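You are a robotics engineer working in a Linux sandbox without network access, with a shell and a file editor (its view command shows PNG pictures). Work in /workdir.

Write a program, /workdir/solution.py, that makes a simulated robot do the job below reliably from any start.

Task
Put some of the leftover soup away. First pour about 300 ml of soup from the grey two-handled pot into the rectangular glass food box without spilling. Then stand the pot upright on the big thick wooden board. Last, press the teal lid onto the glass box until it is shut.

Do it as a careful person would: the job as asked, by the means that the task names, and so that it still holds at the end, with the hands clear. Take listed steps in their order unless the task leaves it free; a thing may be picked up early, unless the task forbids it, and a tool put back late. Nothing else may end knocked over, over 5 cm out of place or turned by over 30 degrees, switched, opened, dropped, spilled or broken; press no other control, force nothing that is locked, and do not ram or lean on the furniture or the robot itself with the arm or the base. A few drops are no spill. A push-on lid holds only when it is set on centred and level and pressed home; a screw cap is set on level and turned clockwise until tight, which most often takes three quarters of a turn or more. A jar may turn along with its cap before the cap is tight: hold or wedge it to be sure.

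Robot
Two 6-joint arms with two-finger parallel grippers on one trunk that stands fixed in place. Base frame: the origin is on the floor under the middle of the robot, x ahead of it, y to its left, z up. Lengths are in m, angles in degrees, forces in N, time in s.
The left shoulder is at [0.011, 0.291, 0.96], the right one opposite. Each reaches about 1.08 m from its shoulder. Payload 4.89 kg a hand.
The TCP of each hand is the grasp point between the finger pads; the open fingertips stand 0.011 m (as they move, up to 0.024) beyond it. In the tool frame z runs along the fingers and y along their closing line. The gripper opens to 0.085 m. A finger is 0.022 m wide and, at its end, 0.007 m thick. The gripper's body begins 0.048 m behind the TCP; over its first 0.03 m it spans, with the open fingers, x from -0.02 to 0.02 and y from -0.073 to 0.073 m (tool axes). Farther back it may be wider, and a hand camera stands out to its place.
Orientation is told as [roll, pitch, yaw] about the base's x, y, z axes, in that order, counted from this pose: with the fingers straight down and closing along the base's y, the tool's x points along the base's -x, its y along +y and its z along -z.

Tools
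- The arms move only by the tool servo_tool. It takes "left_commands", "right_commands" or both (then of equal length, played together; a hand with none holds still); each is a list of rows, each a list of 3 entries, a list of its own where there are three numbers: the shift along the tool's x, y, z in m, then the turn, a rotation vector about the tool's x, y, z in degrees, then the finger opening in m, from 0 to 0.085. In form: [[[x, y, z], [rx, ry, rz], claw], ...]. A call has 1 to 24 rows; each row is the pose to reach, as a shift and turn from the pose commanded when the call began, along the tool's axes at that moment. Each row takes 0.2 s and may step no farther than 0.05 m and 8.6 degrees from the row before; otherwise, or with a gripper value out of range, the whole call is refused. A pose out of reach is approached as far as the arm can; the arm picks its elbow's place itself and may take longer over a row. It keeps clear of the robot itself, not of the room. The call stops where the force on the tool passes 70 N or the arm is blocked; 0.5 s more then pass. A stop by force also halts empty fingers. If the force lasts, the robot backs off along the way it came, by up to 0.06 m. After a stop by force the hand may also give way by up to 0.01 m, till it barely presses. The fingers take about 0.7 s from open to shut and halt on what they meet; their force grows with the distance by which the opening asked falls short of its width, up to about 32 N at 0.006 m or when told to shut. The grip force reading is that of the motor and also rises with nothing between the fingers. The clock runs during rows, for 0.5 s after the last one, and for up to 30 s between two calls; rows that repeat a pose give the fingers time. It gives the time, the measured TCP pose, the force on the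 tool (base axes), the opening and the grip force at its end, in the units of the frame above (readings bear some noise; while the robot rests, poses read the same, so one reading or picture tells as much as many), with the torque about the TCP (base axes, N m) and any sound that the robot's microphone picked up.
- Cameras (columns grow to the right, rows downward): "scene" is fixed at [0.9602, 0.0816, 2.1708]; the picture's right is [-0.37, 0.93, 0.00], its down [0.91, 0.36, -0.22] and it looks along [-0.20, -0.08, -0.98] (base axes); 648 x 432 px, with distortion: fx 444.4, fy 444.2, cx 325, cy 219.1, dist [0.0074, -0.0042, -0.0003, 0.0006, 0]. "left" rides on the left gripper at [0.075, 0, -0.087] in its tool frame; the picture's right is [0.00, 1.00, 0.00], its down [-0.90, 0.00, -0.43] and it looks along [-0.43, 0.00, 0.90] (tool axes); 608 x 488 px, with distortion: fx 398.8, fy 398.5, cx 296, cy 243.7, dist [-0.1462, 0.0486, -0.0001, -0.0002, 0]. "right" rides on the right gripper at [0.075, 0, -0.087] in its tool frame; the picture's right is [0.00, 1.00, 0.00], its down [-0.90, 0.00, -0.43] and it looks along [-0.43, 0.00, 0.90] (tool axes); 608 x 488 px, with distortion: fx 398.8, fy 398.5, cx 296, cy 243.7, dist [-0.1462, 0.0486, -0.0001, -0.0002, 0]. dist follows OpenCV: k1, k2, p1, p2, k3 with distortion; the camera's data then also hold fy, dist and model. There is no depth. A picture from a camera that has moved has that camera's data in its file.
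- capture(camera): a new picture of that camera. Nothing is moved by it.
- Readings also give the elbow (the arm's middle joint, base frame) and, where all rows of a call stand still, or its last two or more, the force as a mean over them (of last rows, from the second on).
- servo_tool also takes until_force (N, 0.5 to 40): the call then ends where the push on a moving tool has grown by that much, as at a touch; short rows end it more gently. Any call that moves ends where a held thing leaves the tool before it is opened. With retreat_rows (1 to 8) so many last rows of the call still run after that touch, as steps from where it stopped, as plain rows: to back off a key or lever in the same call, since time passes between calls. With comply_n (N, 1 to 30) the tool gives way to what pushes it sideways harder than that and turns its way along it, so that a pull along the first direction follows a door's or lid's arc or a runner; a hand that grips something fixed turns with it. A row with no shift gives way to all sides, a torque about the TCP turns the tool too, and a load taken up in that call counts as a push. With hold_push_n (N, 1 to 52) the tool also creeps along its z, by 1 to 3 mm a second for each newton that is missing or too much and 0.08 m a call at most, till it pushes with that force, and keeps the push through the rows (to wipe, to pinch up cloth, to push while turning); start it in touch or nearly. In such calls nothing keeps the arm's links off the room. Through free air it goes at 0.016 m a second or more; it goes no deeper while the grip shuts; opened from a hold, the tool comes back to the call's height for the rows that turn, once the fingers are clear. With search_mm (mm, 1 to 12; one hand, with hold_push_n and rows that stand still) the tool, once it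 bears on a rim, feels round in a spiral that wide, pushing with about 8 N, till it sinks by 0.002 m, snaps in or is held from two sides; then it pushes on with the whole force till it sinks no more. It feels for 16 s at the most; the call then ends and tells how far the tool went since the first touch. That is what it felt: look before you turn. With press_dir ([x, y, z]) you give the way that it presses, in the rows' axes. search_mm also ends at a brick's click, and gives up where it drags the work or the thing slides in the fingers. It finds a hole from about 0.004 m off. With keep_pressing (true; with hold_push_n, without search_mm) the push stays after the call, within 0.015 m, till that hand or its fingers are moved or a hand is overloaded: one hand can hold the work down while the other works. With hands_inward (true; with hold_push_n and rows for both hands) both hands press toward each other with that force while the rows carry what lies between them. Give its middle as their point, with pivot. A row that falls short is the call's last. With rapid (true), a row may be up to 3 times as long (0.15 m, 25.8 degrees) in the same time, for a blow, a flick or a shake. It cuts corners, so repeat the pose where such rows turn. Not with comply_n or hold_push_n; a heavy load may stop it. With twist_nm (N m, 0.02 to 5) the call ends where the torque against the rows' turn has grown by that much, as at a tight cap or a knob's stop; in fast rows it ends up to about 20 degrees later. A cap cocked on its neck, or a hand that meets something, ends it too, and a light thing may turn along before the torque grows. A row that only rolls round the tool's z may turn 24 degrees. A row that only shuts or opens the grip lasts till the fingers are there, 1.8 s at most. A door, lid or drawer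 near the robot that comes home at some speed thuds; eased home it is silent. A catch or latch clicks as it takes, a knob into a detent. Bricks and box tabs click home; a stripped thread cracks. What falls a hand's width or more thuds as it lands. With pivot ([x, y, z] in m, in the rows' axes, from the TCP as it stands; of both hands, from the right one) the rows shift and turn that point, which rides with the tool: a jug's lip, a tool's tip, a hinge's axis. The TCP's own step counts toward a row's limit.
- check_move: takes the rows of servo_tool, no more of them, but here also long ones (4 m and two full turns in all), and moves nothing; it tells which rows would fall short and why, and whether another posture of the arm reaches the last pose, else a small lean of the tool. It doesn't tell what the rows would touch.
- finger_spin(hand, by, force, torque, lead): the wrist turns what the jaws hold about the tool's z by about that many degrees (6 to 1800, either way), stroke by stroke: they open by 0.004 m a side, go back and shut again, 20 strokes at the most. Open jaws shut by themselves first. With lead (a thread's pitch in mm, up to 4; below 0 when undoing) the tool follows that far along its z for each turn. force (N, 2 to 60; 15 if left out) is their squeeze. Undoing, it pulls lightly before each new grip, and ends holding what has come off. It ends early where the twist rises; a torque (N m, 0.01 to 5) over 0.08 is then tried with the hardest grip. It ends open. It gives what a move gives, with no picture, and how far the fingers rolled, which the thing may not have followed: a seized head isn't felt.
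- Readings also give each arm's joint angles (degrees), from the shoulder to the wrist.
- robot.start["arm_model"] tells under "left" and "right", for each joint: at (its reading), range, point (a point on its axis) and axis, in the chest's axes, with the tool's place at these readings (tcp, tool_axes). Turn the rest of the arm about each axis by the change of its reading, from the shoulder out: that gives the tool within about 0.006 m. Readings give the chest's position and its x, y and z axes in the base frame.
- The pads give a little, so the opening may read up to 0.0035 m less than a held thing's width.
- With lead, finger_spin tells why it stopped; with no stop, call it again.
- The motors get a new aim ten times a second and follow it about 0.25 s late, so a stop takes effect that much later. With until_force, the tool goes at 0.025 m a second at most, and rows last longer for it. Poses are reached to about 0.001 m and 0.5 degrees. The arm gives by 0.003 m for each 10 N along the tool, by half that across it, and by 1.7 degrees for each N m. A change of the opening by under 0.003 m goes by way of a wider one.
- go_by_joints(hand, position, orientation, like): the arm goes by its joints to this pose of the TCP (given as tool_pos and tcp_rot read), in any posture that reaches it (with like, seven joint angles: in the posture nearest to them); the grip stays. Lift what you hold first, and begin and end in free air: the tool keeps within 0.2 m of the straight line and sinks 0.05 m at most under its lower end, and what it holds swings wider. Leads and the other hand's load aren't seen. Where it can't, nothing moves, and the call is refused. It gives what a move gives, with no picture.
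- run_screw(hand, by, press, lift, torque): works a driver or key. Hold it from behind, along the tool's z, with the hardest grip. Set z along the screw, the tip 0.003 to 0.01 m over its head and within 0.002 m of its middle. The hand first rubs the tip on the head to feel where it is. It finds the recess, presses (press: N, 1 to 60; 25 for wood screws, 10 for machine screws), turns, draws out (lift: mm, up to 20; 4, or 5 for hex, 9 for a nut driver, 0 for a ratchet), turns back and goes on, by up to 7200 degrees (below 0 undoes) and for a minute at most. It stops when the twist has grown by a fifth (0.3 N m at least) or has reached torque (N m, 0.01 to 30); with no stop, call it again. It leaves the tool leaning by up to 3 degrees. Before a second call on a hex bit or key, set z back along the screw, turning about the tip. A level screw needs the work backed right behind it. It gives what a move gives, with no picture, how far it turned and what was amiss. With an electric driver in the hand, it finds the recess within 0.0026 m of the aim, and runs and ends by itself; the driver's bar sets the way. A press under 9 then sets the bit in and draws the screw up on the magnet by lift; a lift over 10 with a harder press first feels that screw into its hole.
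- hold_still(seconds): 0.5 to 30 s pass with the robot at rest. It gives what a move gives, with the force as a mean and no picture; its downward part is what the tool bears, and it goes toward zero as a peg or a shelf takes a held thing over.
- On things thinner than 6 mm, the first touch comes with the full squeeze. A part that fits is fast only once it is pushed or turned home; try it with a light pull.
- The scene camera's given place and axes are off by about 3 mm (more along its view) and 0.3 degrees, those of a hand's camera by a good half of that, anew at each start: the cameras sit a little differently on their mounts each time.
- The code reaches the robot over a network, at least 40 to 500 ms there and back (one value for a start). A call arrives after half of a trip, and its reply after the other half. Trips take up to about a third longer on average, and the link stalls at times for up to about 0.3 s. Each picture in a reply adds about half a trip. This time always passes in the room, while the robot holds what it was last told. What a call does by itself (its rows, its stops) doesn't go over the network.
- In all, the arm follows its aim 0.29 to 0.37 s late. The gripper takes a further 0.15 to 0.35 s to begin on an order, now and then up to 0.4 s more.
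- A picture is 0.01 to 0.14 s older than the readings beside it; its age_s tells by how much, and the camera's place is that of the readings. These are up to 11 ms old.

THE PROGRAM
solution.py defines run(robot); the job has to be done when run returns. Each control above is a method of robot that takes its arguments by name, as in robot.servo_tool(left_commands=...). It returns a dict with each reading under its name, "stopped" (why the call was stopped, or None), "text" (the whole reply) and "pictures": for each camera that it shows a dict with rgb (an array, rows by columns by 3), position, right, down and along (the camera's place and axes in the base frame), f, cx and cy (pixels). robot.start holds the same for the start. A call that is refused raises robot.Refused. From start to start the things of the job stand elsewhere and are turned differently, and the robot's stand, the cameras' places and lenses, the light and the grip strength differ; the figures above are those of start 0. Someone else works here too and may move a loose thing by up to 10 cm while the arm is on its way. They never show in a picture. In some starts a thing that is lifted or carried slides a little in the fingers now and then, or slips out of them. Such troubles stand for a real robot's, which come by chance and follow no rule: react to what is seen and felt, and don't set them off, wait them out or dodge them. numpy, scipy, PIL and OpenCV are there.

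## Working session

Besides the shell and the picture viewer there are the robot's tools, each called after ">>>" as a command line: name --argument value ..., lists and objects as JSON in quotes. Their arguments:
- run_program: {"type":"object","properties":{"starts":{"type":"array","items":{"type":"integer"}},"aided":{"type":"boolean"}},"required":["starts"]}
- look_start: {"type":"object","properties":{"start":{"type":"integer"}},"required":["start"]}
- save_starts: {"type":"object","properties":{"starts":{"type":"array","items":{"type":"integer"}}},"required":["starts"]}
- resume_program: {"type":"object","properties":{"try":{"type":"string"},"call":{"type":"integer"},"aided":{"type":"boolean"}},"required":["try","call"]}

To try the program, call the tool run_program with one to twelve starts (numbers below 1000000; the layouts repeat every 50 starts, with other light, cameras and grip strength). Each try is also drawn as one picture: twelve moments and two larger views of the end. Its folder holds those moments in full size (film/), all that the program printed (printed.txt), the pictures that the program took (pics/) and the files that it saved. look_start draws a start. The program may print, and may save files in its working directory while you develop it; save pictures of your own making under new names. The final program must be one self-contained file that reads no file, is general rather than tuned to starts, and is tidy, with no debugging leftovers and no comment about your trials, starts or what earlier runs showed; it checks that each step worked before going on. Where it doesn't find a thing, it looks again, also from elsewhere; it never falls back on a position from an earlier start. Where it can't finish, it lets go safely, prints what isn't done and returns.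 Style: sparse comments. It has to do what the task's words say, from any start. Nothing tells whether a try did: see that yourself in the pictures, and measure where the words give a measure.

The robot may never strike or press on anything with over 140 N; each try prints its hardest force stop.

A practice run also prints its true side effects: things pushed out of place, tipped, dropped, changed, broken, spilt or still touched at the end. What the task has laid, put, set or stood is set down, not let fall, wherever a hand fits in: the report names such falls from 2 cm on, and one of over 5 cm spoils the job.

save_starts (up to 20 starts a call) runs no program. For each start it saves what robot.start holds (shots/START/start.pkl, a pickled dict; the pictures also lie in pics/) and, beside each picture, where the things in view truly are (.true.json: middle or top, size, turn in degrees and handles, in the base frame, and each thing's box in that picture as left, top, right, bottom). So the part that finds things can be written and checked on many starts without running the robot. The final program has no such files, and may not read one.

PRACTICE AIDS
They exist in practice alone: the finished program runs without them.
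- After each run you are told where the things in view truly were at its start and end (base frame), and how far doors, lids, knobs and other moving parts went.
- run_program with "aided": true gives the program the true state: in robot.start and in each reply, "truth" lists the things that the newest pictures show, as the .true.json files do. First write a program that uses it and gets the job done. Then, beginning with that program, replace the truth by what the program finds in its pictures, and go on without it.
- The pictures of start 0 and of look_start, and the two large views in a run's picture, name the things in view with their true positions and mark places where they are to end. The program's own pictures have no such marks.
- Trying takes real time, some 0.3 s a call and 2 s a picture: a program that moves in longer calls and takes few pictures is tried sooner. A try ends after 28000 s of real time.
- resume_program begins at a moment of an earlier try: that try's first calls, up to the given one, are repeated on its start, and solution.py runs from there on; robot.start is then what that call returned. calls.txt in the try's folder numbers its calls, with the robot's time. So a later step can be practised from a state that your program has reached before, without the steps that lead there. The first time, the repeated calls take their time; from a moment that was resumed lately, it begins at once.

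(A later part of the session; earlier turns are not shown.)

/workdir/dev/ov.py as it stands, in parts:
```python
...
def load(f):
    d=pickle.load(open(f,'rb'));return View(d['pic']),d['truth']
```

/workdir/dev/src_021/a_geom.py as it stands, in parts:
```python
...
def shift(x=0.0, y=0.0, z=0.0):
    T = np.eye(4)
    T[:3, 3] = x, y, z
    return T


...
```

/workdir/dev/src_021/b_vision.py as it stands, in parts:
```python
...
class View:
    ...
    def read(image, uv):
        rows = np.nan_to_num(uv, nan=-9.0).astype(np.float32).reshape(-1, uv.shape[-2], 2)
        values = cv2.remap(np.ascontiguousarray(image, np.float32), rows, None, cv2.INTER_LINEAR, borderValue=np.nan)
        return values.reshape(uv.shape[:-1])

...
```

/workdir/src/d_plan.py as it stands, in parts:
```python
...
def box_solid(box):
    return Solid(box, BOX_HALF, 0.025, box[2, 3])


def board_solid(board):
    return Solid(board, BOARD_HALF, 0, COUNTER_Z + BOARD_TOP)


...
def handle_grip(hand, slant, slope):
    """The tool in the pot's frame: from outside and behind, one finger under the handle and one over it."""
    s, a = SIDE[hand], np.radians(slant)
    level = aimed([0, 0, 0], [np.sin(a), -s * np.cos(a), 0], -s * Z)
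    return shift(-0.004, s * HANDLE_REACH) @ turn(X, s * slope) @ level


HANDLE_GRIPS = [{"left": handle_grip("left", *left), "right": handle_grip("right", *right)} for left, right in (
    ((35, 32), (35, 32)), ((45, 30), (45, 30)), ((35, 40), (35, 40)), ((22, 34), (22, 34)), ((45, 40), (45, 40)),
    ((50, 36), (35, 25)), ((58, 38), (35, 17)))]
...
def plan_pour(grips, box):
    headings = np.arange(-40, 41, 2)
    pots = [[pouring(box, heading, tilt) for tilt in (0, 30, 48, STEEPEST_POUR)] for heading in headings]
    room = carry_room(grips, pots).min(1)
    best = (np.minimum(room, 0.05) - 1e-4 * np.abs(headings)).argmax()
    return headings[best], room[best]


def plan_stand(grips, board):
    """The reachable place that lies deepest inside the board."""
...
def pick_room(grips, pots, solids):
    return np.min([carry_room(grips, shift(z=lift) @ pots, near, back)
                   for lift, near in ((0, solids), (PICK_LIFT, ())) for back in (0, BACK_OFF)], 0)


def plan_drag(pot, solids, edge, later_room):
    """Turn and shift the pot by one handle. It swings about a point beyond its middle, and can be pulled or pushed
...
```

>>> run_program --starts '[408,131,132,123,224,234,237,220]' --aided true

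```text
start 408: the program ran to its end; ended at 341 s after 150 calls; force stops 0; side effects: pot is still touched; picture: runs/025_start408/film.png
truly, at the start (base frame, m): enamel pot middle [0.734, -0.08, 0.969], turned -14.0 degrees; glass food box middle [0.748, 0.225, 0.95], turned -11.0 degrees; pastry board middle [0.897, -0.446, 0.93], turned -180.0 degrees; box lid middle [0.62, 0.4, 0.925], turned 180.0 degrees
truly, at the end (base frame, m): enamel pot middle [0.726, 0.058, 1.112], turned -91.0 degrees; glass food box middle [0.748, 0.225, 0.95], turned -11.0 degrees; pastry board middle [0.897, -0.446, 0.93], turned -180.0 degrees; box lid middle [0.62, 0.4, 0.925], turned 180.0 degrees; spoon middle [1.006, 0.3, 0.929], turned -92.0 degrees; fork middle [1.066, 0.31, 0.931], turned -83.0 degrees; steel tumbler middle [1.126, -0.185, 1.006], turned 180.0 degrees
variant (50, 32, -0.002, 0)
  36 My -0.29 -0.18 Fy 12.7 w 12.0 12.3 G 22 tilt 36 rel [  7.7  -0.5 -39.7]
  tw 1.5 My -0.56 0.14 Fy 13.1 w 12.3 12.3 G 22 
  tw 3.0 My -0.51 0.14 Fy 12.6 w 13.6 12.3 G 22 
  tw -1.5 My 0.16 -0.53 Fy 9.6 w 12.1 12.4 G 21 
  tw -3.0 My 0.15 -0.48 Fy 9.9 w 12.1 13.1 G 22 tilt 34 rel [  9.9  -0.1 -39.7]
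variant (56, 36, -0.001, 0.002)
  36 My -0.14 -0.34 Fy 6.9 w 11.6 11.8 G 22 tilt 36 rel [  3.7   2.8 -39.5]
  tw 1.5 My -0.63 0.10 Fy 7.3 w 12.0 11.8 G 22 
  tw 3.0 My -0.62 0.18 Fy 6.7 w 13.2 11.8 G 22 
  tw -1.5 My 0.16 -0.65 Fy 6.3 w 11.8 12.4 G 21 
  tw -3.0 My 0.19 -0.62 Fy 7.5 w 11.8 14.0 G 22 tilt 34 rel [  5.8   2.9 -40.3]
variant (56, 36, 0.004, 0.002)
  36 My -0.51 -0.16 Fy 15.0 w 12.2 13.5 G 22 tilt 35 rel [ -0.4  -2.  -41.9]
  tw 1.5 My -0.62 -0.00 Fy 13.7 w 12.6 13.5 G 22 
  tw 3.0 My -0.60 0.03 Fy 11.8 w 14.0 13.5 G 22 
  tw -1.5 My -0.10 -0.51 Fy 14.0 w 12.1 13.5 G 22 
  tw -3.0 My 0.16 -0.79 Fy 12.7 w 12.1 14.2 G 21 tilt 36 rel [  0.1  -2.2 -41.6]

start 131: the program ran to its end; ended at 468 s after 248 calls; force stops 0; side effects: pot is still touched; picture: runs/025_start131/film.png
truly, at the start (base frame, m): enamel pot middle [0.706, -0.03, 0.969], turned -180.0 degrees; glass food box middle [0.709, 0.222, 0.95], turned 106.0 degrees; pastry board middle [0.907, -0.396, 0.93], turned -180.0 degrees; box lid middle [0.62, 0.45, 0.925], turned -180.0 degrees
truly, at the end (base frame, m): enamel pot middle [0.722, 0.06, 1.115], turned -90.0 degrees; glass food box middle [0.782, 0.234, 0.95], turned 109.0 degrees; pastry board middle [0.907, -0.396, 0.93], turned -180.0 degrees; box lid middle [0.62, 0.45, 0.925], turned 180.0 degrees; spoon middle [1.016, 0.35, 0.929], turned -92.0 degrees; fork middle [1.076, 0.36, 0.931], turned -83.0 degrees; steel tumbler middle [1.136, -0.135, 1.006], turned 180.0 degrees
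variant (56, 36, -0.001, -0.003)
  36 My -0.31 -0.27 Fy 7.9 w 13.4 11.7 G 22 tilt 35 rel [  2.4  -3.3 -38.9]
  tw 1.5 My -0.78 0.20 Fy 8.3 w 13.4 11.7 G 22 
  tw 3.0 My -0.80 0.24 Fy 7.4 w 15.2 11.7 G 22 
  tw -1.5 My -0.03 -0.55 Fy 8.6 w 13.1 12.3 G 22 
  tw -3.0 My 0.00 -0.51 Fy 7.1 w 13.1 13.5 G 22 tilt 34 rel [  4.2  -3.8 -38.6]
variant (50, 32, 0.003, 0)
  36 My -0.34 -0.25 Fy 4.7 w 14.2 12.3 G 22 tilt 35 rel [ -1.1  -2.1 -40.3]
  tw 1.5 My -0.70 0.06 Fy 2.2 w 14.2 11.9 G 21 
  tw 3.0 My -0.83 0.19 Fy 5.6 w 15.2 11.9 G 22 
  tw -1.5 My 0.07 -0.73 Fy 4.4 w 13.5 11.9 G 21 
  tw -3.0 My 0.13 -0.76 Fy 4.4 w 13.3 12.5 G 21 tilt 36 rel [ -0.2  -2.  -40.1]
variant (35, 32, -0.002, 0)
  36 My -0.30 -0.29 Fy 4.9 w 11.8 11.6 G 22 tilt 36 rel [  0.3  -1.  -39.7]
  tw 1.5 My -0.64 0.06 Fy 2.6 w 12.1 11.6 G 22 
  tw 3.0 My -0.59 0.04 Fy 3.6 w 13.0 11.6 G 22 
  tw -1.5 My 0.02 -0.57 Fy 4.6 w 11.4 12.1 G 22 
  tw -3.0 My 0.09 -0.66 Fy 5.3 w 11.4 12.7 G 22 tilt 35 rel [  1.3  -1.7 -39.1]

start 132: the program ran to its end; ended at 376 s after 168 calls; force stops 0; side effects: none; picture: runs/025_start132/film.png
truly, at the start (base frame, m): enamel pot middle [0.708, -0.118, 0.969], turned 166.0 degrees; glass food box middle [0.657, 0.15, 0.95], turned 180.0 degrees; pastry board middle [0.898, -0.496, 0.93], turned -180.0 degrees; box lid middle [0.62, 0.35, 0.925], turned -180.0 degrees
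truly, at the end (base frame, m): enamel pot middle [0.682, -0.076, 0.969], turned 130.0 degrees; glass food box middle [0.657, 0.15, 0.95], turned 180.0 degrees; pastry board middle [0.898, -0.496, 0.93], turned -180.0 degrees; steel tumbler middle [1.127, -0.235, 1.006], turned 180.0 degrees; box lid middle [0.62, 0.35, 0.925], turned -180.0 degrees
variant (56, 36, -0.001, 0.002)
failure the pot's handles could not be grasped

start 123: the program ran to its end; ended at 332 s after 156 calls; force stops 0; side effects: pot is still touched; picture: runs/025_start123/film.png
truly, at the start (base frame, m): enamel pot middle [0.838, -0.049, 0.969], turned -11.0 degrees; glass food box middle [0.839, 0.212, 0.95], turned 174.0 degrees; pastry board middle [0.805, -0.407, 0.93], turned 0.0 degrees; box lid middle [0.62, 0.45, 0.925], turned 180.0 degrees
truly, at the end (base frame, m): enamel pot middle [0.721, 0.061, 1.112], turned -90.0 degrees; glass food box middle [0.839, 0.212, 0.95], turned 174.0 degrees; pastry board middle [0.805, -0.407, 0.93], turned 0.0 degrees; box lid middle [0.621, 0.45, 0.925], turned 180.0 degrees; spoon middle [1.009, 0.35, 0.929], turned -92.0 degrees; fork middle [1.069, 0.36, 0.931], turned -83.0 degrees; steel tumbler middle [1.129, -0.135, 1.006], turned 180.0 degrees
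variant (50, 32, 0.003, 0)
  36 My -0.05 -0.46 Fy 3.2 w 11.5 12.3 G 23 tilt 35 rel [  3.7   1.4 -39.1]
  tw 1.5 My -0.40 -0.13 Fy 5.0 w 11.5 12.0 G 23 
  tw 3.0 My -0.71 0.21 Fy 4.8 w 12.3 12.0 G 23 
  tw -1.5 My 0.09 -0.54 Fy 4.8 w 11.4 13.4 G 23 
  tw -3.0 My 0.08 -0.53 Fy 6.0 w 11.4 14.7 G 23 tilt 33 rel [  5.7   2.3 -38.5]
variant (56, 36, -0.001, -0.003)
  36 My -0.31 -0.19 Fy 4.2 w 11.6 11.7 G 22 tilt 35 rel [  4.8  -0.4 -37.9]
  tw 1.5 My -0.65 0.13 Fy 4.3 w 12.6 11.7 G 22 
  tw 3.0 My -0.62 0.15 Fy 4.0 w 14.1 11.7 G 22 
  tw -1.5 My 0.07 -0.56 Fy 4.0 w 11.4 11.7 G 23 
  tw -3.0 My 0.11 -0.59 Fy 5.0 w 11.4 12.8 G 22 tilt 35 rel [  6.4  -1.4 -38.1]
variant (35, 32, -0.002, 0)
  36 My -0.29 -0.26 Fy 9.1 w 11.8 11.4 G 23 tilt 35 rel [  1.3  -0.2 -39.9]
  tw 1.5 My -0.63 0.05 Fy 9.0 w 12.2 11.4 G 24 
  tw 3.0 My -0.55 0.00 Fy 6.5 w 13.3 11.4 G 23 
  tw -1.5 My 0.03 -0.63 Fy 9.3 w 11.8 12.0 G 22 
  tw -3.0 My 0.06 -0.62 Fy 7.2 w 11.8 13.3 G 23 tilt 34 rel [  2.7  -0.5 -39.3]

start 224: the program ran to its end; ended at 315 s after 170 calls; force stops 0; side effects: pot is still touched; picture: runs/025_start224/film.png
truly, at the start (base frame, m): enamel pot middle [0.768, -0.109, 0.969], turned -178.0 degrees; glass food box middle [0.854, 0.152, 0.95], turned -29.0 degrees; pastry board middle [0.918, -0.446, 0.93], turned 180.0 degrees
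truly, at the end (base frame, m): enamel pot middle [0.729, 0.064, 1.115], turned 91.0 degrees; glass food box middle [0.854, 0.152, 0.95], turned -29.0 degrees; pastry board middle [0.918, -0.446, 0.93], turned 180.0 degrees; box lid middle [0.67, 0.4, 0.925], turned 180.0 degrees; spoon middle [1.028, 0.3, 0.929], turned -92.0 degrees; fork middle [1.088, 0.31, 0.931], turned -83.0 degrees
variant (56, 36, 0.004, 0.002)
  36 My -0.17 -0.45 Fy 10.2 w 12.7 13.6 G 22 tilt 35 rel [ -0.9  -2.3 -41.9]
  tw 1.5 My -0.64 0.01 Fy 10.9 w 12.7 13.6 G 22 
  tw 3.0 My -0.76 0.15 Fy 9.2 w 13.1 12.8 G 22 
  tw -1.5 My 0.09 -0.71 Fy 10.2 w 12.9 12.5 G 22 
  tw -3.0 My 0.25 -0.81 Fy 7.4 w 12.3 12.9 G 22 tilt 36 rel [  0.2  -2.5 -40.4]
variant (50, 32, -0.002, 0)
  36 My -0.27 -0.29 Fy 6.0 w 11.9 11.3 G 21 tilt 35 rel [  2.1  -0.5 -39. ]
  tw 1.5 My -0.70 0.14 Fy 4.6 w 12.1 11.3 G 22 
  tw 3.0 My -0.77 0.23 Fy 5.9 w 12.6 11.3 G 22 
  tw -1.5 My 0.18 -0.69 Fy 6.0 w 11.6 12.2 G 22 
  tw -3.0 My 0.26 -0.82 Fy 4.4 w 11.6 12.8 G 21 tilt 35 rel [  2.4  -0.3 -38.9]
variant (56, 36, -0.001, -0.003)
  36 My 0.01 -0.51 Fy 12.7 w 11.6 12.1 G 22 tilt 35 rel [  7.7   2.7 -40. ]
  tw 1.5 My -0.43 -0.06 Fy 13.1 w 11.6 12.1 G 22 
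  tw 3.0 My -0.66 0.20 Fy 12.1 w 12.1 12.1 G 22 
  tw -1.5 My 0.33 -0.75 Fy 10.6 w 11.5 12.1 G 21 
  tw -3.0 My 0.29 -0.72 Fy 9.5 w 11.5 13.8 G 22 tilt 33 rel [  9.6   3.5 -38.7]

start 234: the program ran to its end; ended at 332 s after 172 calls; force stops 0; side effects: pot is still touched; picture: runs/025_start234/film.png
truly, at the start (base frame, m): enamel pot middle [0.699, -0.13, 0.969], turned 180.0 degrees; glass food box middle [0.827, 0.118, 0.95], turned -177.0 degrees; pastry board middle [0.9, -0.496, 0.93], turned -180.0 degrees
truly, at the end (base frame, m): enamel pot middle [0.728, 0.065, 1.116], turned 90.0 degrees; glass food box middle [0.827, 0.118, 0.95], turned -177.0 degrees; pastry board middle [0.9, -0.496, 0.93], turned -180.0 degrees; box lid middle [0.62, 0.35, 0.925], turned 180.0 degrees; spoon middle [1.009, 0.25, 0.929], turned -92.0 degrees; fork middle [1.069, 0.26, 0.931], turned -83.0 degrees; ladle middle [1.0, 0.55, 0.964], turned 180.0 degrees
variant (56, 36, -0.001, 0.002)
  36 My -0.30 -0.18 Fy 12.0 w 12.1 11.5 G 21 tilt 34 rel [  3.4  -4.8 -40.7]
  tw 1.5 My -0.60 0.08 Fy 12.1 w 12.9 11.5 G 21 
  tw 3.0 My -0.53 0.06 Fy 11.6 w 14.0 11.5 G 21 
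  tw -1.5 My 0.07 -0.56 Fy 11.5 w 12.2 12.1 G 21 
  tw -3.0 My 0.15 -0.64 Fy 9.9 w 12.2 12.6 G 21 tilt 35 rel [  3.7  -5.1 -40.8]
variant (35, 32, -0.002, 0)
  36 My -0.26 -0.28 Fy 9.1 w 11.7 11.6 G 21 tilt 35 rel [  2.4  -0.3 -39.2]
  tw 1.5 My -0.59 0.04 Fy 8.2 w 12.0 11.6 G 21 
  tw 3.0 My -0.57 0.08 Fy 8.0 w 13.1 11.6 G 21 
  tw -1.5 My 0.03 -0.61 Fy 8.4 w 11.7 12.2 G 21 
  tw -3.0 My 0.03 -0.55 Fy 8.4 w 11.7 12.7 G 21 tilt 34 rel [  4.1  -1.  -38.5]
variant (50, 32, 0.003, 0)
  36 My -0.36 -0.24 Fy 7.9 w 11.9 14.2 G 21 tilt 35 rel [  2.1   4.  -40.1]
  tw 1.5 My -0.63 0.11 Fy 7.8 w 11.9 12.7 G 21 
  tw 3.0 My -0.65 0.13 Fy 7.8 w 12.4 12.6 G 20 
  tw -1.5 My 0.12 -0.64 Fy 8.7 w 11.5 12.9 G 21 
  tw -3.0 My 0.15 -0.64 Fy 7.4 w 11.5 13.9 G 21 tilt 34 rel [  4.4   3.7 -39.3]

start 237: the program ran to its end; ended at 294 s after 157 calls; force stops 0; side effects: pot is still touched; picture: runs/025_start237/film.png
truly, at the start (base frame, m): enamel pot middle [0.747, -0.007, 0.969], turned -18.0 degrees; glass food box middle [0.763, 0.269, 0.95], turned 161.0 degrees; pastry board middle [0.929, -0.41, 0.93], turned 1.0 degrees
truly, at the end (base frame, m): enamel pot middle [0.722, 0.06, 1.113], turned -89.0 degrees; glass food box middle [0.822, 0.212, 0.95], turned 160.0 degrees; pastry board middle [0.929, -0.41, 0.93], turned 1.0 degrees; box lid middle [0.62, 0.45, 0.925], turned 180.0 degrees; spoon middle [1.054, 0.35, 0.929], turned -92.0 degrees
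variant (56, 36, -0.001, -0.003)
  36 My -0.24 -0.27 Fy 4.2 w 11.5 11.4 G 21 tilt 35 rel [  4.7   1.6 -37.5]
  tw 1.5 My -0.56 0.03 Fy 2.2 w 12.3 11.4 G 21 
  tw 3.0 My -0.60 0.14 Fy 0.1 w 12.8 11.4 G 20 
  tw -1.5 My 0.12 -0.65 Fy 3.3 w 11.2 12.2 G 21 
  tw -3.0 My 0.13 -0.63 Fy 4.0 w 11.2 13.6 G 21 tilt 34 rel [  6.3   1.2 -37.8]
variant (56, 36, -0.001, 0.002)
  36 My -0.13 -0.38 Fy 5.6 w 12.0 12.4 G 21 tilt 35 rel [  3.5  -0.2 -40.5]
  tw 1.5 My -0.64 0.13 Fy 4.6 w 12.0 12.1 G 21 
  tw 3.0 My -0.64 0.18 Fy 6.7 w 13.7 12.1 G 21 
  tw -1.5 My 0.13 -0.66 Fy 5.7 w 12.0 12.4 G 21 
  tw -3.0 My 0.22 -0.63 Fy 7.6 w 12.0 13.9 G 21 tilt 34 rel [  5.1  -1.1 -39.8]
variant (50, 32, 0.003, 0)
  36 My -0.23 -0.46 Fy 6.6 w 14.6 14.0 G 21 tilt 35 rel [ -3.   -0.4 -41.1]
  tw 1.5 My -0.73 -0.05 Fy 6.7 w 14.6 14.0 G 21 
  tw 3.0 My -0.88 0.11 Fy 5.9 w 14.8 13.6 G 21 
  tw -1.5 My 0.10 -0.84 Fy 5.5 w 14.1 13.9 G 21 
  tw -3.0 My 0.13 -0.86 Fy 5.8 w 13.5 13.9 G 21 tilt 37 rel [ -4.3  -0.7 -40.5]

start 220: the program ran to its end; ended at 417 s after 207 calls; force stops 0; side effects: pot is still touched; picture: runs/025_start220/film.png
truly, at the start (base frame, m): enamel pot middle [0.689, -0.08, 0.969], turned 180.0 degrees; glass food box middle [0.808, 0.169, 0.95], turned -106.0 degrees; pastry board middle [0.818, -0.458, 0.93], turned -171.0 degrees; box lid middle [0.62, 0.4, 0.925], turned 180.0 degrees
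truly, at the end (base frame, m): enamel pot middle [0.721, 0.061, 1.113], turned -90.0 degrees; glass food box middle [0.808, 0.169, 0.95], turned -106.0 degrees; pastry board middle [0.818, -0.458, 0.93], turned -171.0 degrees; box lid middle [0.62, 0.4, 0.925], turned 180.0 degrees; spoon middle [0.999, 0.3, 0.929], turned -92.0 degrees; fork middle [1.059, 0.31, 0.931], turned -83.0 degrees; steel tumbler middle [1.119, -0.185, 1.006], turned 180.0 degrees
variant (50, 32, -0.002, 0)
  36 My -0.24 -0.29 Fy 6.8 w 11.7 12.4 G 23 tilt 35 rel [  2.4   1.1 -39.3]
  tw 1.5 My -0.68 0.14 Fy 5.0 w 12.1 11.7 G 23 
  tw 3.0 My -0.67 0.19 Fy 6.5 w 13.8 12.1 G 22 
  tw -1.5 My 0.15 -0.69 Fy 7.8 w 11.7 12.1 G 22 
  tw -3.0 My 0.16 -0.65 Fy 7.5 w 11.7 13.1 G 22 tilt 34 rel [  4.2   0.4 -39.4]
variant (56, 36, 0.004, 0.002)
  36 My -0.44 -0.15 Fy 5.6 w 11.5 13.4 G 23 tilt 35 rel [ -0.1   3.1 -39.5]
  tw 1.5 My -0.69 0.11 Fy 4.2 w 12.9 13.4 G 22 
  tw 3.0 My -0.62 0.10 Fy 5.9 w 14.3 13.4 G 22 
  tw -1.5 My -0.03 -0.50 Fy 6.9 w 11.5 13.4 G 23 
  tw -3.0 My 0.23 -0.77 Fy 6.0 w 11.5 13.4 G 23 tilt 35 rel [  1.4   2.5 -40.1]
variant (35, 32, -0.002, 0)
  36 My -0.24 -0.33 Fy 6.2 w 11.7 11.5 G 23 tilt 36 rel [  1.5  -0.2 -38.7]
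  tw 1.5 My -0.60 0.04 Fy 7.1 w 12.2 11.5 G 23 
  tw 3.0 My -0.59 0.08 Fy 7.4 w 12.6 11.5 G 23 
  tw -1.5 My 0.07 -0.61 Fy 10.1 w 11.7 12.0 G 23 
  tw -3.0 My 0.09 -0.65 Fy 8.0 w 11.7 13.1 G 23 tilt 34 rel [  3.1  -0.6 -37.8]
```

```bash
cd /workdir; grep -E "plan_drag|spot pot|grasp" runs/025_start132/log.txt | cut -c1-130 | head -24; cat > dev/tg3.py <<'E'
exec(open('dev/tp.py').read().split("if __name__")[0])
import pickle as pk
W=pk.load(open('dev/worlds.pkl','rb'))
def hg(hand,slant,slope,gx=0.005): return shift(gx+0.004)@handle_grip(hand,slant,slope)
C=[((50,32),(50,32)),((48,36),(48,36)),((45,30),(45,30)),((44,35),(44,35)),((45,42),(45,42)),((40,32),(40,32)),((35,32),(35,32)),((50,36),(35,25)),((58,38),(35,17)),((50,36),(45,26)),((50,34),(50,20)),((42,34),(52,34)),((52,34),(42,34))]
print(' '*3,*['%11s'%('%d,%d/%d,%d'%(*l,*r)) for l,r in C])
for i in range(int(sys.argv[1]),40,2):
    pot,box,board,edge=W[i];so=[box_solid(box),board_solid(board)];o=[]
    for l,r in C:
        g={'left':hg('left',*l),'right':hg('right',*r)};HANDLE_GRIPS[:]=[g]
        later=[min(plan_pour(g,box)[1],plan_stand(g,board)[1])]
        w,h,tools,res=plan_drag(pot,so,edge,later)
        o.append('%5.0f %5.0f'%(1000*later[0],1000*pick_room(g,res,so)))
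    print('%2d '%i,*o,flush=True)
E
(python dev/tg3.py 0 > /tmp/a0 & python dev/tg3.py 1 > /tmp/a1; wait); head -1 /tmp/a0; cat /tmp/a0 /tmp/a1 | grep -v / | sort -n
```

```text
   5.2   spot pot (0.7075 -0.1185 1.0080 75.5) err -0.5 -0.5 -0.5 [0.2  0.58]
   5.2   plan_drag 0.012 left (0.7075 -0.1185 1.0080 75.5) -> (0.6835 -0.0745 1.0080 40.0) [0.012]
  17.2   spot pot (0.7073 -0.1182 1.0080 75.1) err -0.7 -0.2 -0.9 [0.16 0.59]
  49.9   spot pot (0.6808 -0.0767 1.0080 40.4) err -1.2 -0.7 0.4 [0.27 0.59]
  49.9 > grasp
  61.6   spot pot (0.6813 -0.0777 1.0080 41.3) err -0.7 -1.7 1.3 [0.21 0.22 0.61]
  69.8   spot pot (0.6805 -0.0775 1.0080 118.7) err -1.5 -1.5 78.7 [0.03 0.05 0.57]
  75.5 < grasp False
  84.2   spot pot (0.6810 -0.0765 1.0080 40.3) err -1.0 -0.5 0.3 [0.28 0.57]
  84.2 > grasp
  95.7   spot pot (0.6813 -0.0775 1.0080 41.2) err -0.7 -1.5 1.2 [0.2  0.21 0.61]
 104.0   spot pot (0.6808 -0.0772 1.0080 117.6) err -1.2 -1.2 77.6 [0.03 0.05 0.57]
 109.8 < grasp False
 118.4   spot pot (0.6808 -0.0765 1.0080 40.4) err -1.2 -0.5 0.4 [0.28 0.58]
 118.4 > grasp
 129.9   spot pot (0.6810 -0.0777 1.0080 41.4) err -1.0 -1.7 1.4 [0.21 0.22 0.6 ]
 138.2   spot pot (0.6805 -0.0770 1.0080 115.8) err -1.5 -1.0 75.8 [0.03 0.08 0.57]
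 143.9 < grasp False
 152.5   spot pot (0.6810 -0.0762 1.0080 40.5) err -1.0 -0.2 0.5 [0.3  0.57]
 152.5   plan_drag 0.013 left (0.6810 -0.0762 1.0080 40.5) -> (0.6811 -0.0756 1.0080 40.0) [0.012]
 167.3   spot pot (0.6810 -0.0760 1.0080 40.0) err -1.0 0.0 -0.0 [0.17 0.59]
 200.1   spot pot (0.6813 -0.0767 1.0080 40.4) err -0.7 -0.7 0.4 [0.25 0.58]
 200.1 > grasp
 211.6   spot pot (0.6823 -0.0780 1.0080 41.1) err 0.3 -2.0 1.1 [0.19 0.24 0.6 ]
    50,32/50,32 48,36/48,36 45,30/45,30 44,35/44,35 45,42/45,42 40,32/40,32 35,32/35,32 50,36/35,25 58,38/35,17 50,36/45,26 50,34/50,20 42,34/52,34 52,34/42,34
 0     12    30    12    31    12    32    12    30     5    34    12    31    12    44    12    32    12    31    12    32    12    27    12    34    12    33
 1     12    31    12    30    12    40    12    30    12    30    12    33    12    30    12    31    12    28    12    30    12    25    12    33    12    38
 2     12     7    12    10    12     9    12    15    12    13    12    15    12    17    12     8    12    -2    12     4    12    -5    12     5    12    11
 3      3    25   -10    15    -1    19   -17    16   -33    24   -13    15   -28    18     9    35    12    20    11    35    12    31   -10    13    -0    23
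 4     12    34     8    31    12    36     4    28   -12    16     7    28     1    24    12    35    12    28    12    31    12    31     8    28    12    31
 5     12     7    12    22    12    10    12    19    12    29    12    24    12    34    12     8    12    10    12    12    12     7    12    19    12    13
 6     12     8    12    13    12     9    12    15    12    13    12    15    12    17    12     8    12    -2    12     4    12    -5    12     9    12    10
 7     12     7    12     7    12     6    12     6    12     7    12     2    12     8    12     8    12    -2    12     4    12    -9    12    -0    12     8
 8     12    26    12    30    12    29    12    33    12    31    12    37    12    33    12    27    12    11    12    21    12     7    12    27    12    36
 9     12    23    12    25    12    27    12    33    12    25    12    34    12    33    12    25    12     8    12    21    12     7    12    19    12    33
10     12    23    12    27    12    29    12    30    12    35    12    31    12    30    12    27    12    11    12    21    12     5    12    18    12    30
11     12    29    12    33    12    31    12    28    -6    25    12    31     2    32    12    29    12    32    12    35    12    31    12    31    12    32
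12     12     5    12     9    12     8    12    16    12    18    12    20    12    18    12     3    12    -2    12    -2    12    -8    12     7    12     7
13     12     8    12    20    12    11    12    26     3    24    12    20    12    18    12     8    12     3    12    19    12     6    12    20    12    10
14     12    27    12    34    12    29    12    30    12    34    12    37    12    31    12    27    12    10    12    21    12    13    12    28    12    32
15     12     8    12    21    12     9    12    27    12    33    12    20    12    27    12     8    12    -1    12     4    12     1    12    19    12    20
16    -21     8   -36    15   -22     9   -38    16   -58    23   -38    15   -50    18   -16     8    12    18   -15     8    -4    29   -35     9   -26    11
17     -9    13   -22    15   -11     9   -28     7   -45    14   -30    15   -37    16    -5    17    12    19    -5    17     9    26   -28     9   -13     8
18     12    18    12    23    12    24    12    28    12    31    12    28    12    30    12    19    12     8    12    18    12     3    12    22    12    16
19     12    -7    12    15    12    -3    12    15    12    25    12     1    12     2    12    -3    12     6    12    -3    12    -6    12    -0    12     8
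20     12     8    12    14    12     9    12    12    12    12    12    15    12    17    12     8    12     8    12     3    12     4    12     9    12     9
21     12     7    12    19    12    13    12    21    12    27    12    20    12    24    12    19    12    10    12    17    12    13    12    21    12     9
22     12    16    12    23    12    27    12    27    12    32    12    32    12    33    12    27    12     9    12    20    12    -5    12    16    12    27
23     12     8    12    15    12     9    12    16    12    25    12    15    12    18    12     8    12     6    12    17    12    -5    12     9    12     9
24     12     8    12    18    12    11    12    17    12    25    12    18    12    18    12    20    12     8    12    20    12     7    12    21    12    10
25     12    27    12    36    12    29    12    28    -3    25    12    31     4    33    12    29    12    18    12    20    12    16    12    28    12    35
26     12    12    12    13    12     9    12    15    12    25    12    15    12    17    12     8    12    11    12    13    12     7    12     9    12    16
27     12     5    12    14    12     9    12    14    12    25    12    13    12    17    12     8    12    11    12     2    12     6    12    14    12    12
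28     12    15    12    23    12    20    12    28    12    39    12    28    12    31    12    20    12     8    12    20    12     7    12    28    12    10
29     12     7    12    10    12     9    12    16    12    18    12    15    12    17    12     8    12    -2    12     4    12     2    12    15    12    11
30     12     7    12    14    12    10    12    26    12    32    12    25    12    26    12     6    12    -4    12     2    12    -3    12     8    12     7
31     12    -1    12    18    12    10    12    27    12    31    12    25    12    14    12     4    12    -3    12     2    12    -1    12     9    12     8
32     12    12    12    15    12    15    12    16    12    22    12    25    12    27    12    12    12    10    12    11    12     7    12    19    12    16
33     12    14    11    30    12    27     7    30    -9    13     9    32     3    27    12    27    12    11    12    19    12    -5    11    14    12    31
34     12    13    12    15    12     9    12    16    12    24    12    15    12    18    12    26    12     8    12    14    12     6    12    27    12    16
35     12    27    12    28    12    29    12    30    12    28    12    31    12    30    12    27    12    11    12    21    12    11    12    28    12    27
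36     12     8    12    10    12     9    12    15    12    13    12    15    12    17    12     8    12    -2    12     4    12     4    12     9    12    12
37     12    25    12    31    12    29    12    30    12    35    12    37    12    33    12    31    12    25    12    21    12    20    12    24    12    37
38     12    27    12    32    12    29    12    30    12    35    12    32    12    31    12    27    12    18    12    26    12    21    12    30    12    31
39     12     7    12     6    12     4    12    14    12    25    12    15    12     8    12     8    12     9    12     5    12     7    12     9    12    16
```

```bash
cd /workdir && wc -l src/*.py && cat src/a_geom.py src/c_arms.py
```

```text
  105 src/a_geom.py
  194 src/b_vision.py
  175 src/c_arms.py
  227 src/d_plan.py
   65 src/e_eyes.py
  228 src/f_pot.py
  192 src/g_lid.py
   21 src/h_run.py
 1207 total
"""Pour 300 ml of soup into the glass box, stand the pot on the board, press the lid on."""
import contextlib
import itertools

import cv2
import numpy as np
from scipy.spatial.transform import Rotation

HANDS = ("left", "right")
OTHER = {"left": "right", "right": "left"}
SIDE = {"left": 1, "right": -1}
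X, Y, Z = np.eye(3)
FINGERS_DOWN = np.diag([-1.0, 1.0, -1.0])

COUNTER_Z = 0.92
POT_RADIUS, POT_FOOT_RADIUS = 0.121, 0.112
HANDLE_REACH, HANDLE_HEIGHT, RIM_OVER_HANDLE = 0.158, 0.088, 0.010
BOX_HALF, BOX_HEIGHT = (0.097, 0.067), 0.059
LID_HALF, LID_HALF_THICK = (0.102, 0.0705), 0.005
BOARD_HALF, BOARD_TOP = (0.21, 0.188), 0.042
FINGERTIP = 0.024


class Failure(Exception):
    """A step can't be done."""


class Mishap(Failure):
    """A carry went wrong; it is worth a new grasp."""


def unit(v):
    v = np.asarray(v, float)
    return v / np.linalg.norm(v, axis=-1, keepdims=True)


def shift(x=0.0, y=0.0, z=0.0):
    T = np.eye(4)
    T[:3, 3] = x, y, z
    return T


def turn(axis, degrees):
    T = np.eye(4)
    T[:3, :3] = Rotation.from_rotvec(unit(axis) * np.radians(degrees)).as_matrix()
    return T


def pose(position, rotation):
    T = shift(*position)
    T[:3, :3] = rotation
    return T


def flat(x, y, z, yaw):
    return shift(x, y, z) @ turn(Z, yaw)


def raised(T, z):
    return shift(z=z - T[2, 3]) @ T


def aimed(position, z, y):
    z = unit(z)
    y = unit(y - z * np.dot(y, z))
    return pose(position, np.column_stack([np.cross(y, z), y, z]))


def yaw_of(T):
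    return np.degrees(np.arctan2(T[1, 0], T[0, 0]))


def place(T, points):
    return np.asarray(points) @ np.swapaxes(T[..., :3, :3], -1, -2) + T[..., None, :3, 3]


def apart(A, B):
    angle = Rotation.from_matrix(A[:3, :3].T @ B[:3, :3]).magnitude()
    return np.linalg.norm(A[:3, 3] - B[:3, 3]), np.degrees(angle)


def blend(A, B, s):
    w = Rotation.from_matrix(A[:3, :3].T @ B[:3, :3]).as_rotvec()
    return pose((1 - s) * A[:3, 3] + s * B[:3, 3], A[:3, :3] @ Rotation.from_rotvec(s * w).as_matrix())


def like_turned(T, other):
    """Of the two half turns of a symmetric thing, the one nearer to the other pose."""
    return T if T[:3, 0] @ other[:3, 0] >= 0 else T @ turn(Z, 180)


def differs(A, B, metres, degrees):
    distance, angle = apart(like_turned(A, B), B)
    return distance > metres or angle > degrees


def ramp(value, low, high):
    return np.clip((value - low) / (high - low), 0, 1)


def outline(half, power, z=0.0, count=96):
    t = (np.arange(count) + 0.5) * 2 * np.pi / count
    c, s = np.cos(t), np.sin(t)
    r = (np.abs(c) ** power + np.abs(s) ** power) ** (-1 / power)
    return np.column_stack([half[0] * r * c, half[1] * r * s, np.full(count, z)])


# ---------------------------------------------------------------- arms

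ARM_BASE = np.array([0.06, -0.42, 0.96])
UPPER_ARM, FOREARM, WRIST_SIDE, WRIST_LINK, WRIST_TO_TCP = 0.425, 0.392, 0.134, 0.1, 0.242
JOINT_LOW, JOINT_HIGH = np.array([[-170, -95, -90, -66, -150, -175], [170, 112, 158, 273, 150, 175]])
CAMERA = pose([0.075, 0, -0.087], np.column_stack([Y, [-0.9029, 0, -0.43], [-0.43, 0, 0.9029]]))
FULLY_OPEN = 0.085
JOINT_RADIUS = 0.06
LONGEST_REST = 3.0


def mirrored(x, y, z):
    return [[a * x, b * y, z] for a in (-1, 1) for b in (-1, 1)]


HAND_HULL = np.array(mirrored(0.011, 0.022, 0.022) + mirrored(0.011, 0.033, -0.015) + mirrored(0.02, 0.052, -0.048)
                     + mirrored(0.02, 0.067, -0.08) + mirrored(0.035, 0.035, -0.11) + mirrored(0.035, 0.035, -0.17)
                     + [[0.1, y, z] for y in (-0.025, 0.025) for z in (-0.07, -0.115)])


class Posture:
    """Inverse kinematics for any array of tool poses. Room is the margin to reach and joint limits, in m."""

    def __init__(self, hand, T, flipped=False):
        T = np.asarray(T)
        mirror = np.array([1, -SIDE[hand], 1])
        x, z, tcp = (T[..., :3, k] * mirror for k in (0, 2, 3))
        wrist = tcp - WRIST_TO_TCP * z - ARM_BASE
        spread = np.hypot(wrist[..., 0], wrist[..., 1])
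        q1 = np.arctan2(wrist[..., 1], wrist[..., 0]) - np.arcsin(np.minimum(WRIST_SIDE / spread, 1))
        ahead = np.stack([np.cos(q1), np.sin(q1), 0 * q1], -1)
        aside = np.cross(Z, ahead)
        cos5 = np.clip((z * aside).sum(-1), -1 + 1e-9, 1 - 1e-9)
        q5 = np.arccos(cos5) * np.where(flipped, -1, 1)
        link = np.cross((z - aside * cos5[..., None]) / np.sin(q5)[..., None], aside)
        knuckle = wrist - WRIST_LINK * link
        out, up = (knuckle * ahead).sum(-1), knuckle[..., 2]
        reach = np.hypot(out, up)
        q3 = np.arccos(np.clip((reach ** 2 - UPPER_ARM ** 2 - FOREARM ** 2) / (2 * UPPER_ARM * FOREARM), -1, 1))
        q2 = np.arctan2(out, up) - np.arctan2(FOREARM * np.sin(q3), UPPER_ARM + FOREARM * np.cos(q3))
        q4 = q2 + q3 - np.arctan2(-link[..., 2], (link * ahead).sum(-1))
        q6 = np.arctan2(-(x * np.cross(z, link)).sum(-1), -(x * link).sum(-1))
        q = np.degrees(np.stack([q1, q2, q3, q4, q5, q6], -1))
        q[..., 3] = (q[..., 3] + 76) % 360 - 76
        spare_angle = np.minimum(np.minimum(q - JOINT_LOW, JOINT_HIGH - q).min(-1), np.abs(q[..., 4]) - 8)
        elbow = UPPER_ARM * (np.sin(q2)[..., None] * ahead + np.cos(q2)[..., None] * Z)
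        self.angles = q
        self.room = np.minimum(UPPER_ARM + FOREARM - reach, spare_angle / 250)
        self.wrist_above = link[..., 2] < -0.8
        self.joints = (np.stack([elbow, knuckle - WRIST_SIDE * aside, knuckle, wrist, tcp - ARM_BASE], -2) + ARM_BASE) * mirror

    def line(self):
        shares = np.linspace(0, 1, 6)[:, None, None]
        return ((1 - shares) * self.joints[:-1] + shares * self.joints[1:]).reshape(-1, 3)

    def is_smooth(self):
        return self.room.min() > 0 and np.abs(np.diff(self.angles, axis=0)).max(initial=0) < 30


def eased(start, goal, step, angle):
    """Poses that leave and arrive gently, at most a step and an angle apart."""
    distance, degrees = apart(start, goal)
    count = int(np.ceil(np.pi / 2 * max(distance / step, degrees / angle, 1)))
    return [blend(start, goal, (1 - np.cos(np.pi * k / count)) / 2) for k in range(1, count + 1)]


def ask(robot, control, **arguments):
    """A call that moves nothing, and so may be repeated if it is refused."""
    for _ in range(4):
        with contextlib.suppress(robot.Refused):
            return getattr(robot, control)(**arguments)
    raise Failure(f"the robot keeps refusing {control}")


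class Arms:
    def __init__(self, robot):
        self.robot, self.reading, self.sounds = robot, dict(robot.start), []
        self.aim = {hand: self.pose(hand) for hand in HANDS}
        self.opening = {hand: float(np.clip(self.width(hand), 0, FULLY_OPEN)) for hand in HANDS}

    def pose(self, hand):
        rotation = Rotation.from_euler("xyz", self.reading[hand + "_tcp_rot"], degrees=True).as_matrix()
        return pose(self.reading[hand + "_tool_pos"], rotation @ FINGERS_DOWN)

    def width(self, hand):
        return self.reading[hand + "_grip_width"]

    def force(self, hand):
        return np.array(self.reading[hand + "_contact_force"], float)

    def is_flipped(self, hand):
        return self.reading[hand + "_joint angles"][5] < 0

    def posture(self, hand):
        return Posture(hand, self.aim[hand], self.is_flipped(hand))

    def note(self, reply, hands):
        self.reading.update(reply)
        self.sounds += [str(reply["heard"])] if reply.get("heard") else []
        arrived = not reply["stopped"] and not any("hand out of reach" in key for key in reply)
        if not arrived:
            self.aim.update({hand: self.pose(hand) for hand in hands})
        return arrived

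    def follow(self, paths, **options):
        """Play a list of poses for each hand, one pose a row. False if a stop or the reach ended it."""
        for first in range(0, len(next(iter(paths.values()))), 24):
            commands = {}
            for hand, path in paths.items():
                rows = np.linalg.inv(self.aim[hand]) @ np.array(path[first:first + 24])
                turns = Rotation.from_matrix(rows[:, :3, :3]).as_rotvec(degrees=True)
                commands[hand + "_commands"] = [[row[:3, 3].tolist(), w.tolist(), self.opening[hand]] for row, w in zip(rows, turns)]
            try:
                reply = self.robot.servo_tool(**commands, **options)
            except self.robot.Refused as refusal:
                reply = dict(ask(self.robot, "hold_still", seconds=0.5), stopped=repr(refusal))
            self.aim.update({hand: path[first:first + 24][-1] for hand, path in paths.items()})
            if not self.note(reply, paths):
                return False
        return True

    def move(self, goals, step=0.045, angle=8.0, **options):
        paths = {hand: eased(self.aim[hand], goal, step, angle) for hand, goal in goals.items()}
        count = max(map(len, paths.values()))
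        return self.follow({hand: path + path[-1:] * (count - len(path)) for hand, path in paths.items()}, **options)

    def move_by(self, hands, offset, **options):
        return self.move({hand: shift(*offset) @ self.aim[hand] for hand in hands}, **options)

    def rise(self, hand, height):
        """Lift a hand, drawing it in toward its shoulder where straight up is out of reach."""
        inward = unit((ARM_BASE * [1, -SIDE[hand], 1] - self.aim[hand][:3, 3]) * [1, 1, 0])
        goals = np.array([shift(*(height * Z + d * inward)) @ self.aim[hand] for d in (0, 0.03, 0.06, 0.1, 0.15, -0.03)])
        return self.move({hand: goals[np.minimum(Posture(hand, goals, self.is_flipped(hand)).room, 0.004).argmax()]})

    def trim(self, hand):
        """Rows count from the pose last commanded, which a stop under load leaves uncertain. Mend that in free air."""
        goal = self.aim[hand]
        if not differs(self.pose(hand), goal, 0.0025, 0.7):
            return True
        self.aim[hand] = self.pose(hand)
        return self.move({hand: goal})

    def travel(self, hand, goal, flipped=False, splits=2):
        """Through free air: straight where the posture allows it, else by the joints, in parts if need be."""
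        if flipped == self.is_flipped(hand) and Posture(hand, eased(self.aim[hand], goal, 0.045, 8.0), flipped).is_smooth():
            if self.move({hand: goal}) and self.trim(hand):
                return True
        angles = Posture(hand, goal, flipped).angles
        orientation = Rotation.from_matrix(goal[:3, :3] @ FINGERS_DOWN).as_euler("xyz", degrees=True)
        try:
            reply = self.robot.go_by_joints(hand=hand, position=goal[:3, 3].tolist(), orientation=orientation.tolist(),
                                            like=np.insert(angles, 2, 0.0).tolist())
        except self.robot.Refused:
            stops = [(blend(self.aim[hand], goal, share), flip) for share in (0.25, 0.4, 0.5, 0.6, 0.75) for flip in (False, True)]
            stops = [stop for stop in stops if splits and Posture(hand, *stop).room > 0]
            middle = (self.posture(hand).angles + angles) / 2
            stop = min(stops, key=lambda stop: np.abs(Posture(hand, *stop).angles - middle).sum(), default=None)
            return stop is not None and self.travel(hand, *stop, splits - 1) and self.travel(hand, goal, flipped, splits - 1)
        self.aim[hand] = goal
        return self.note(reply, [hand]) and flipped == self.is_flipped(hand)

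    def set_fingers(self, hands, opening):
        self.opening.update(dict.fromkeys(hands, opening))
        self.follow({hand: [self.aim[hand]] for hand in hands})

    def feel(self, seconds):
        """The force on each hand, as a mean over one or more short rests."""
        count, forces = int(np.ceil(seconds / LONGEST_REST)), []
        for _ in range(count):
            self.note(ask(self.robot, "hold_still", seconds=seconds / count), ())
            forces.append([self.reading[hand + "_mean force"] for hand in HANDS])
        return dict(zip(HANDS, np.mean(forces, 0)))
```

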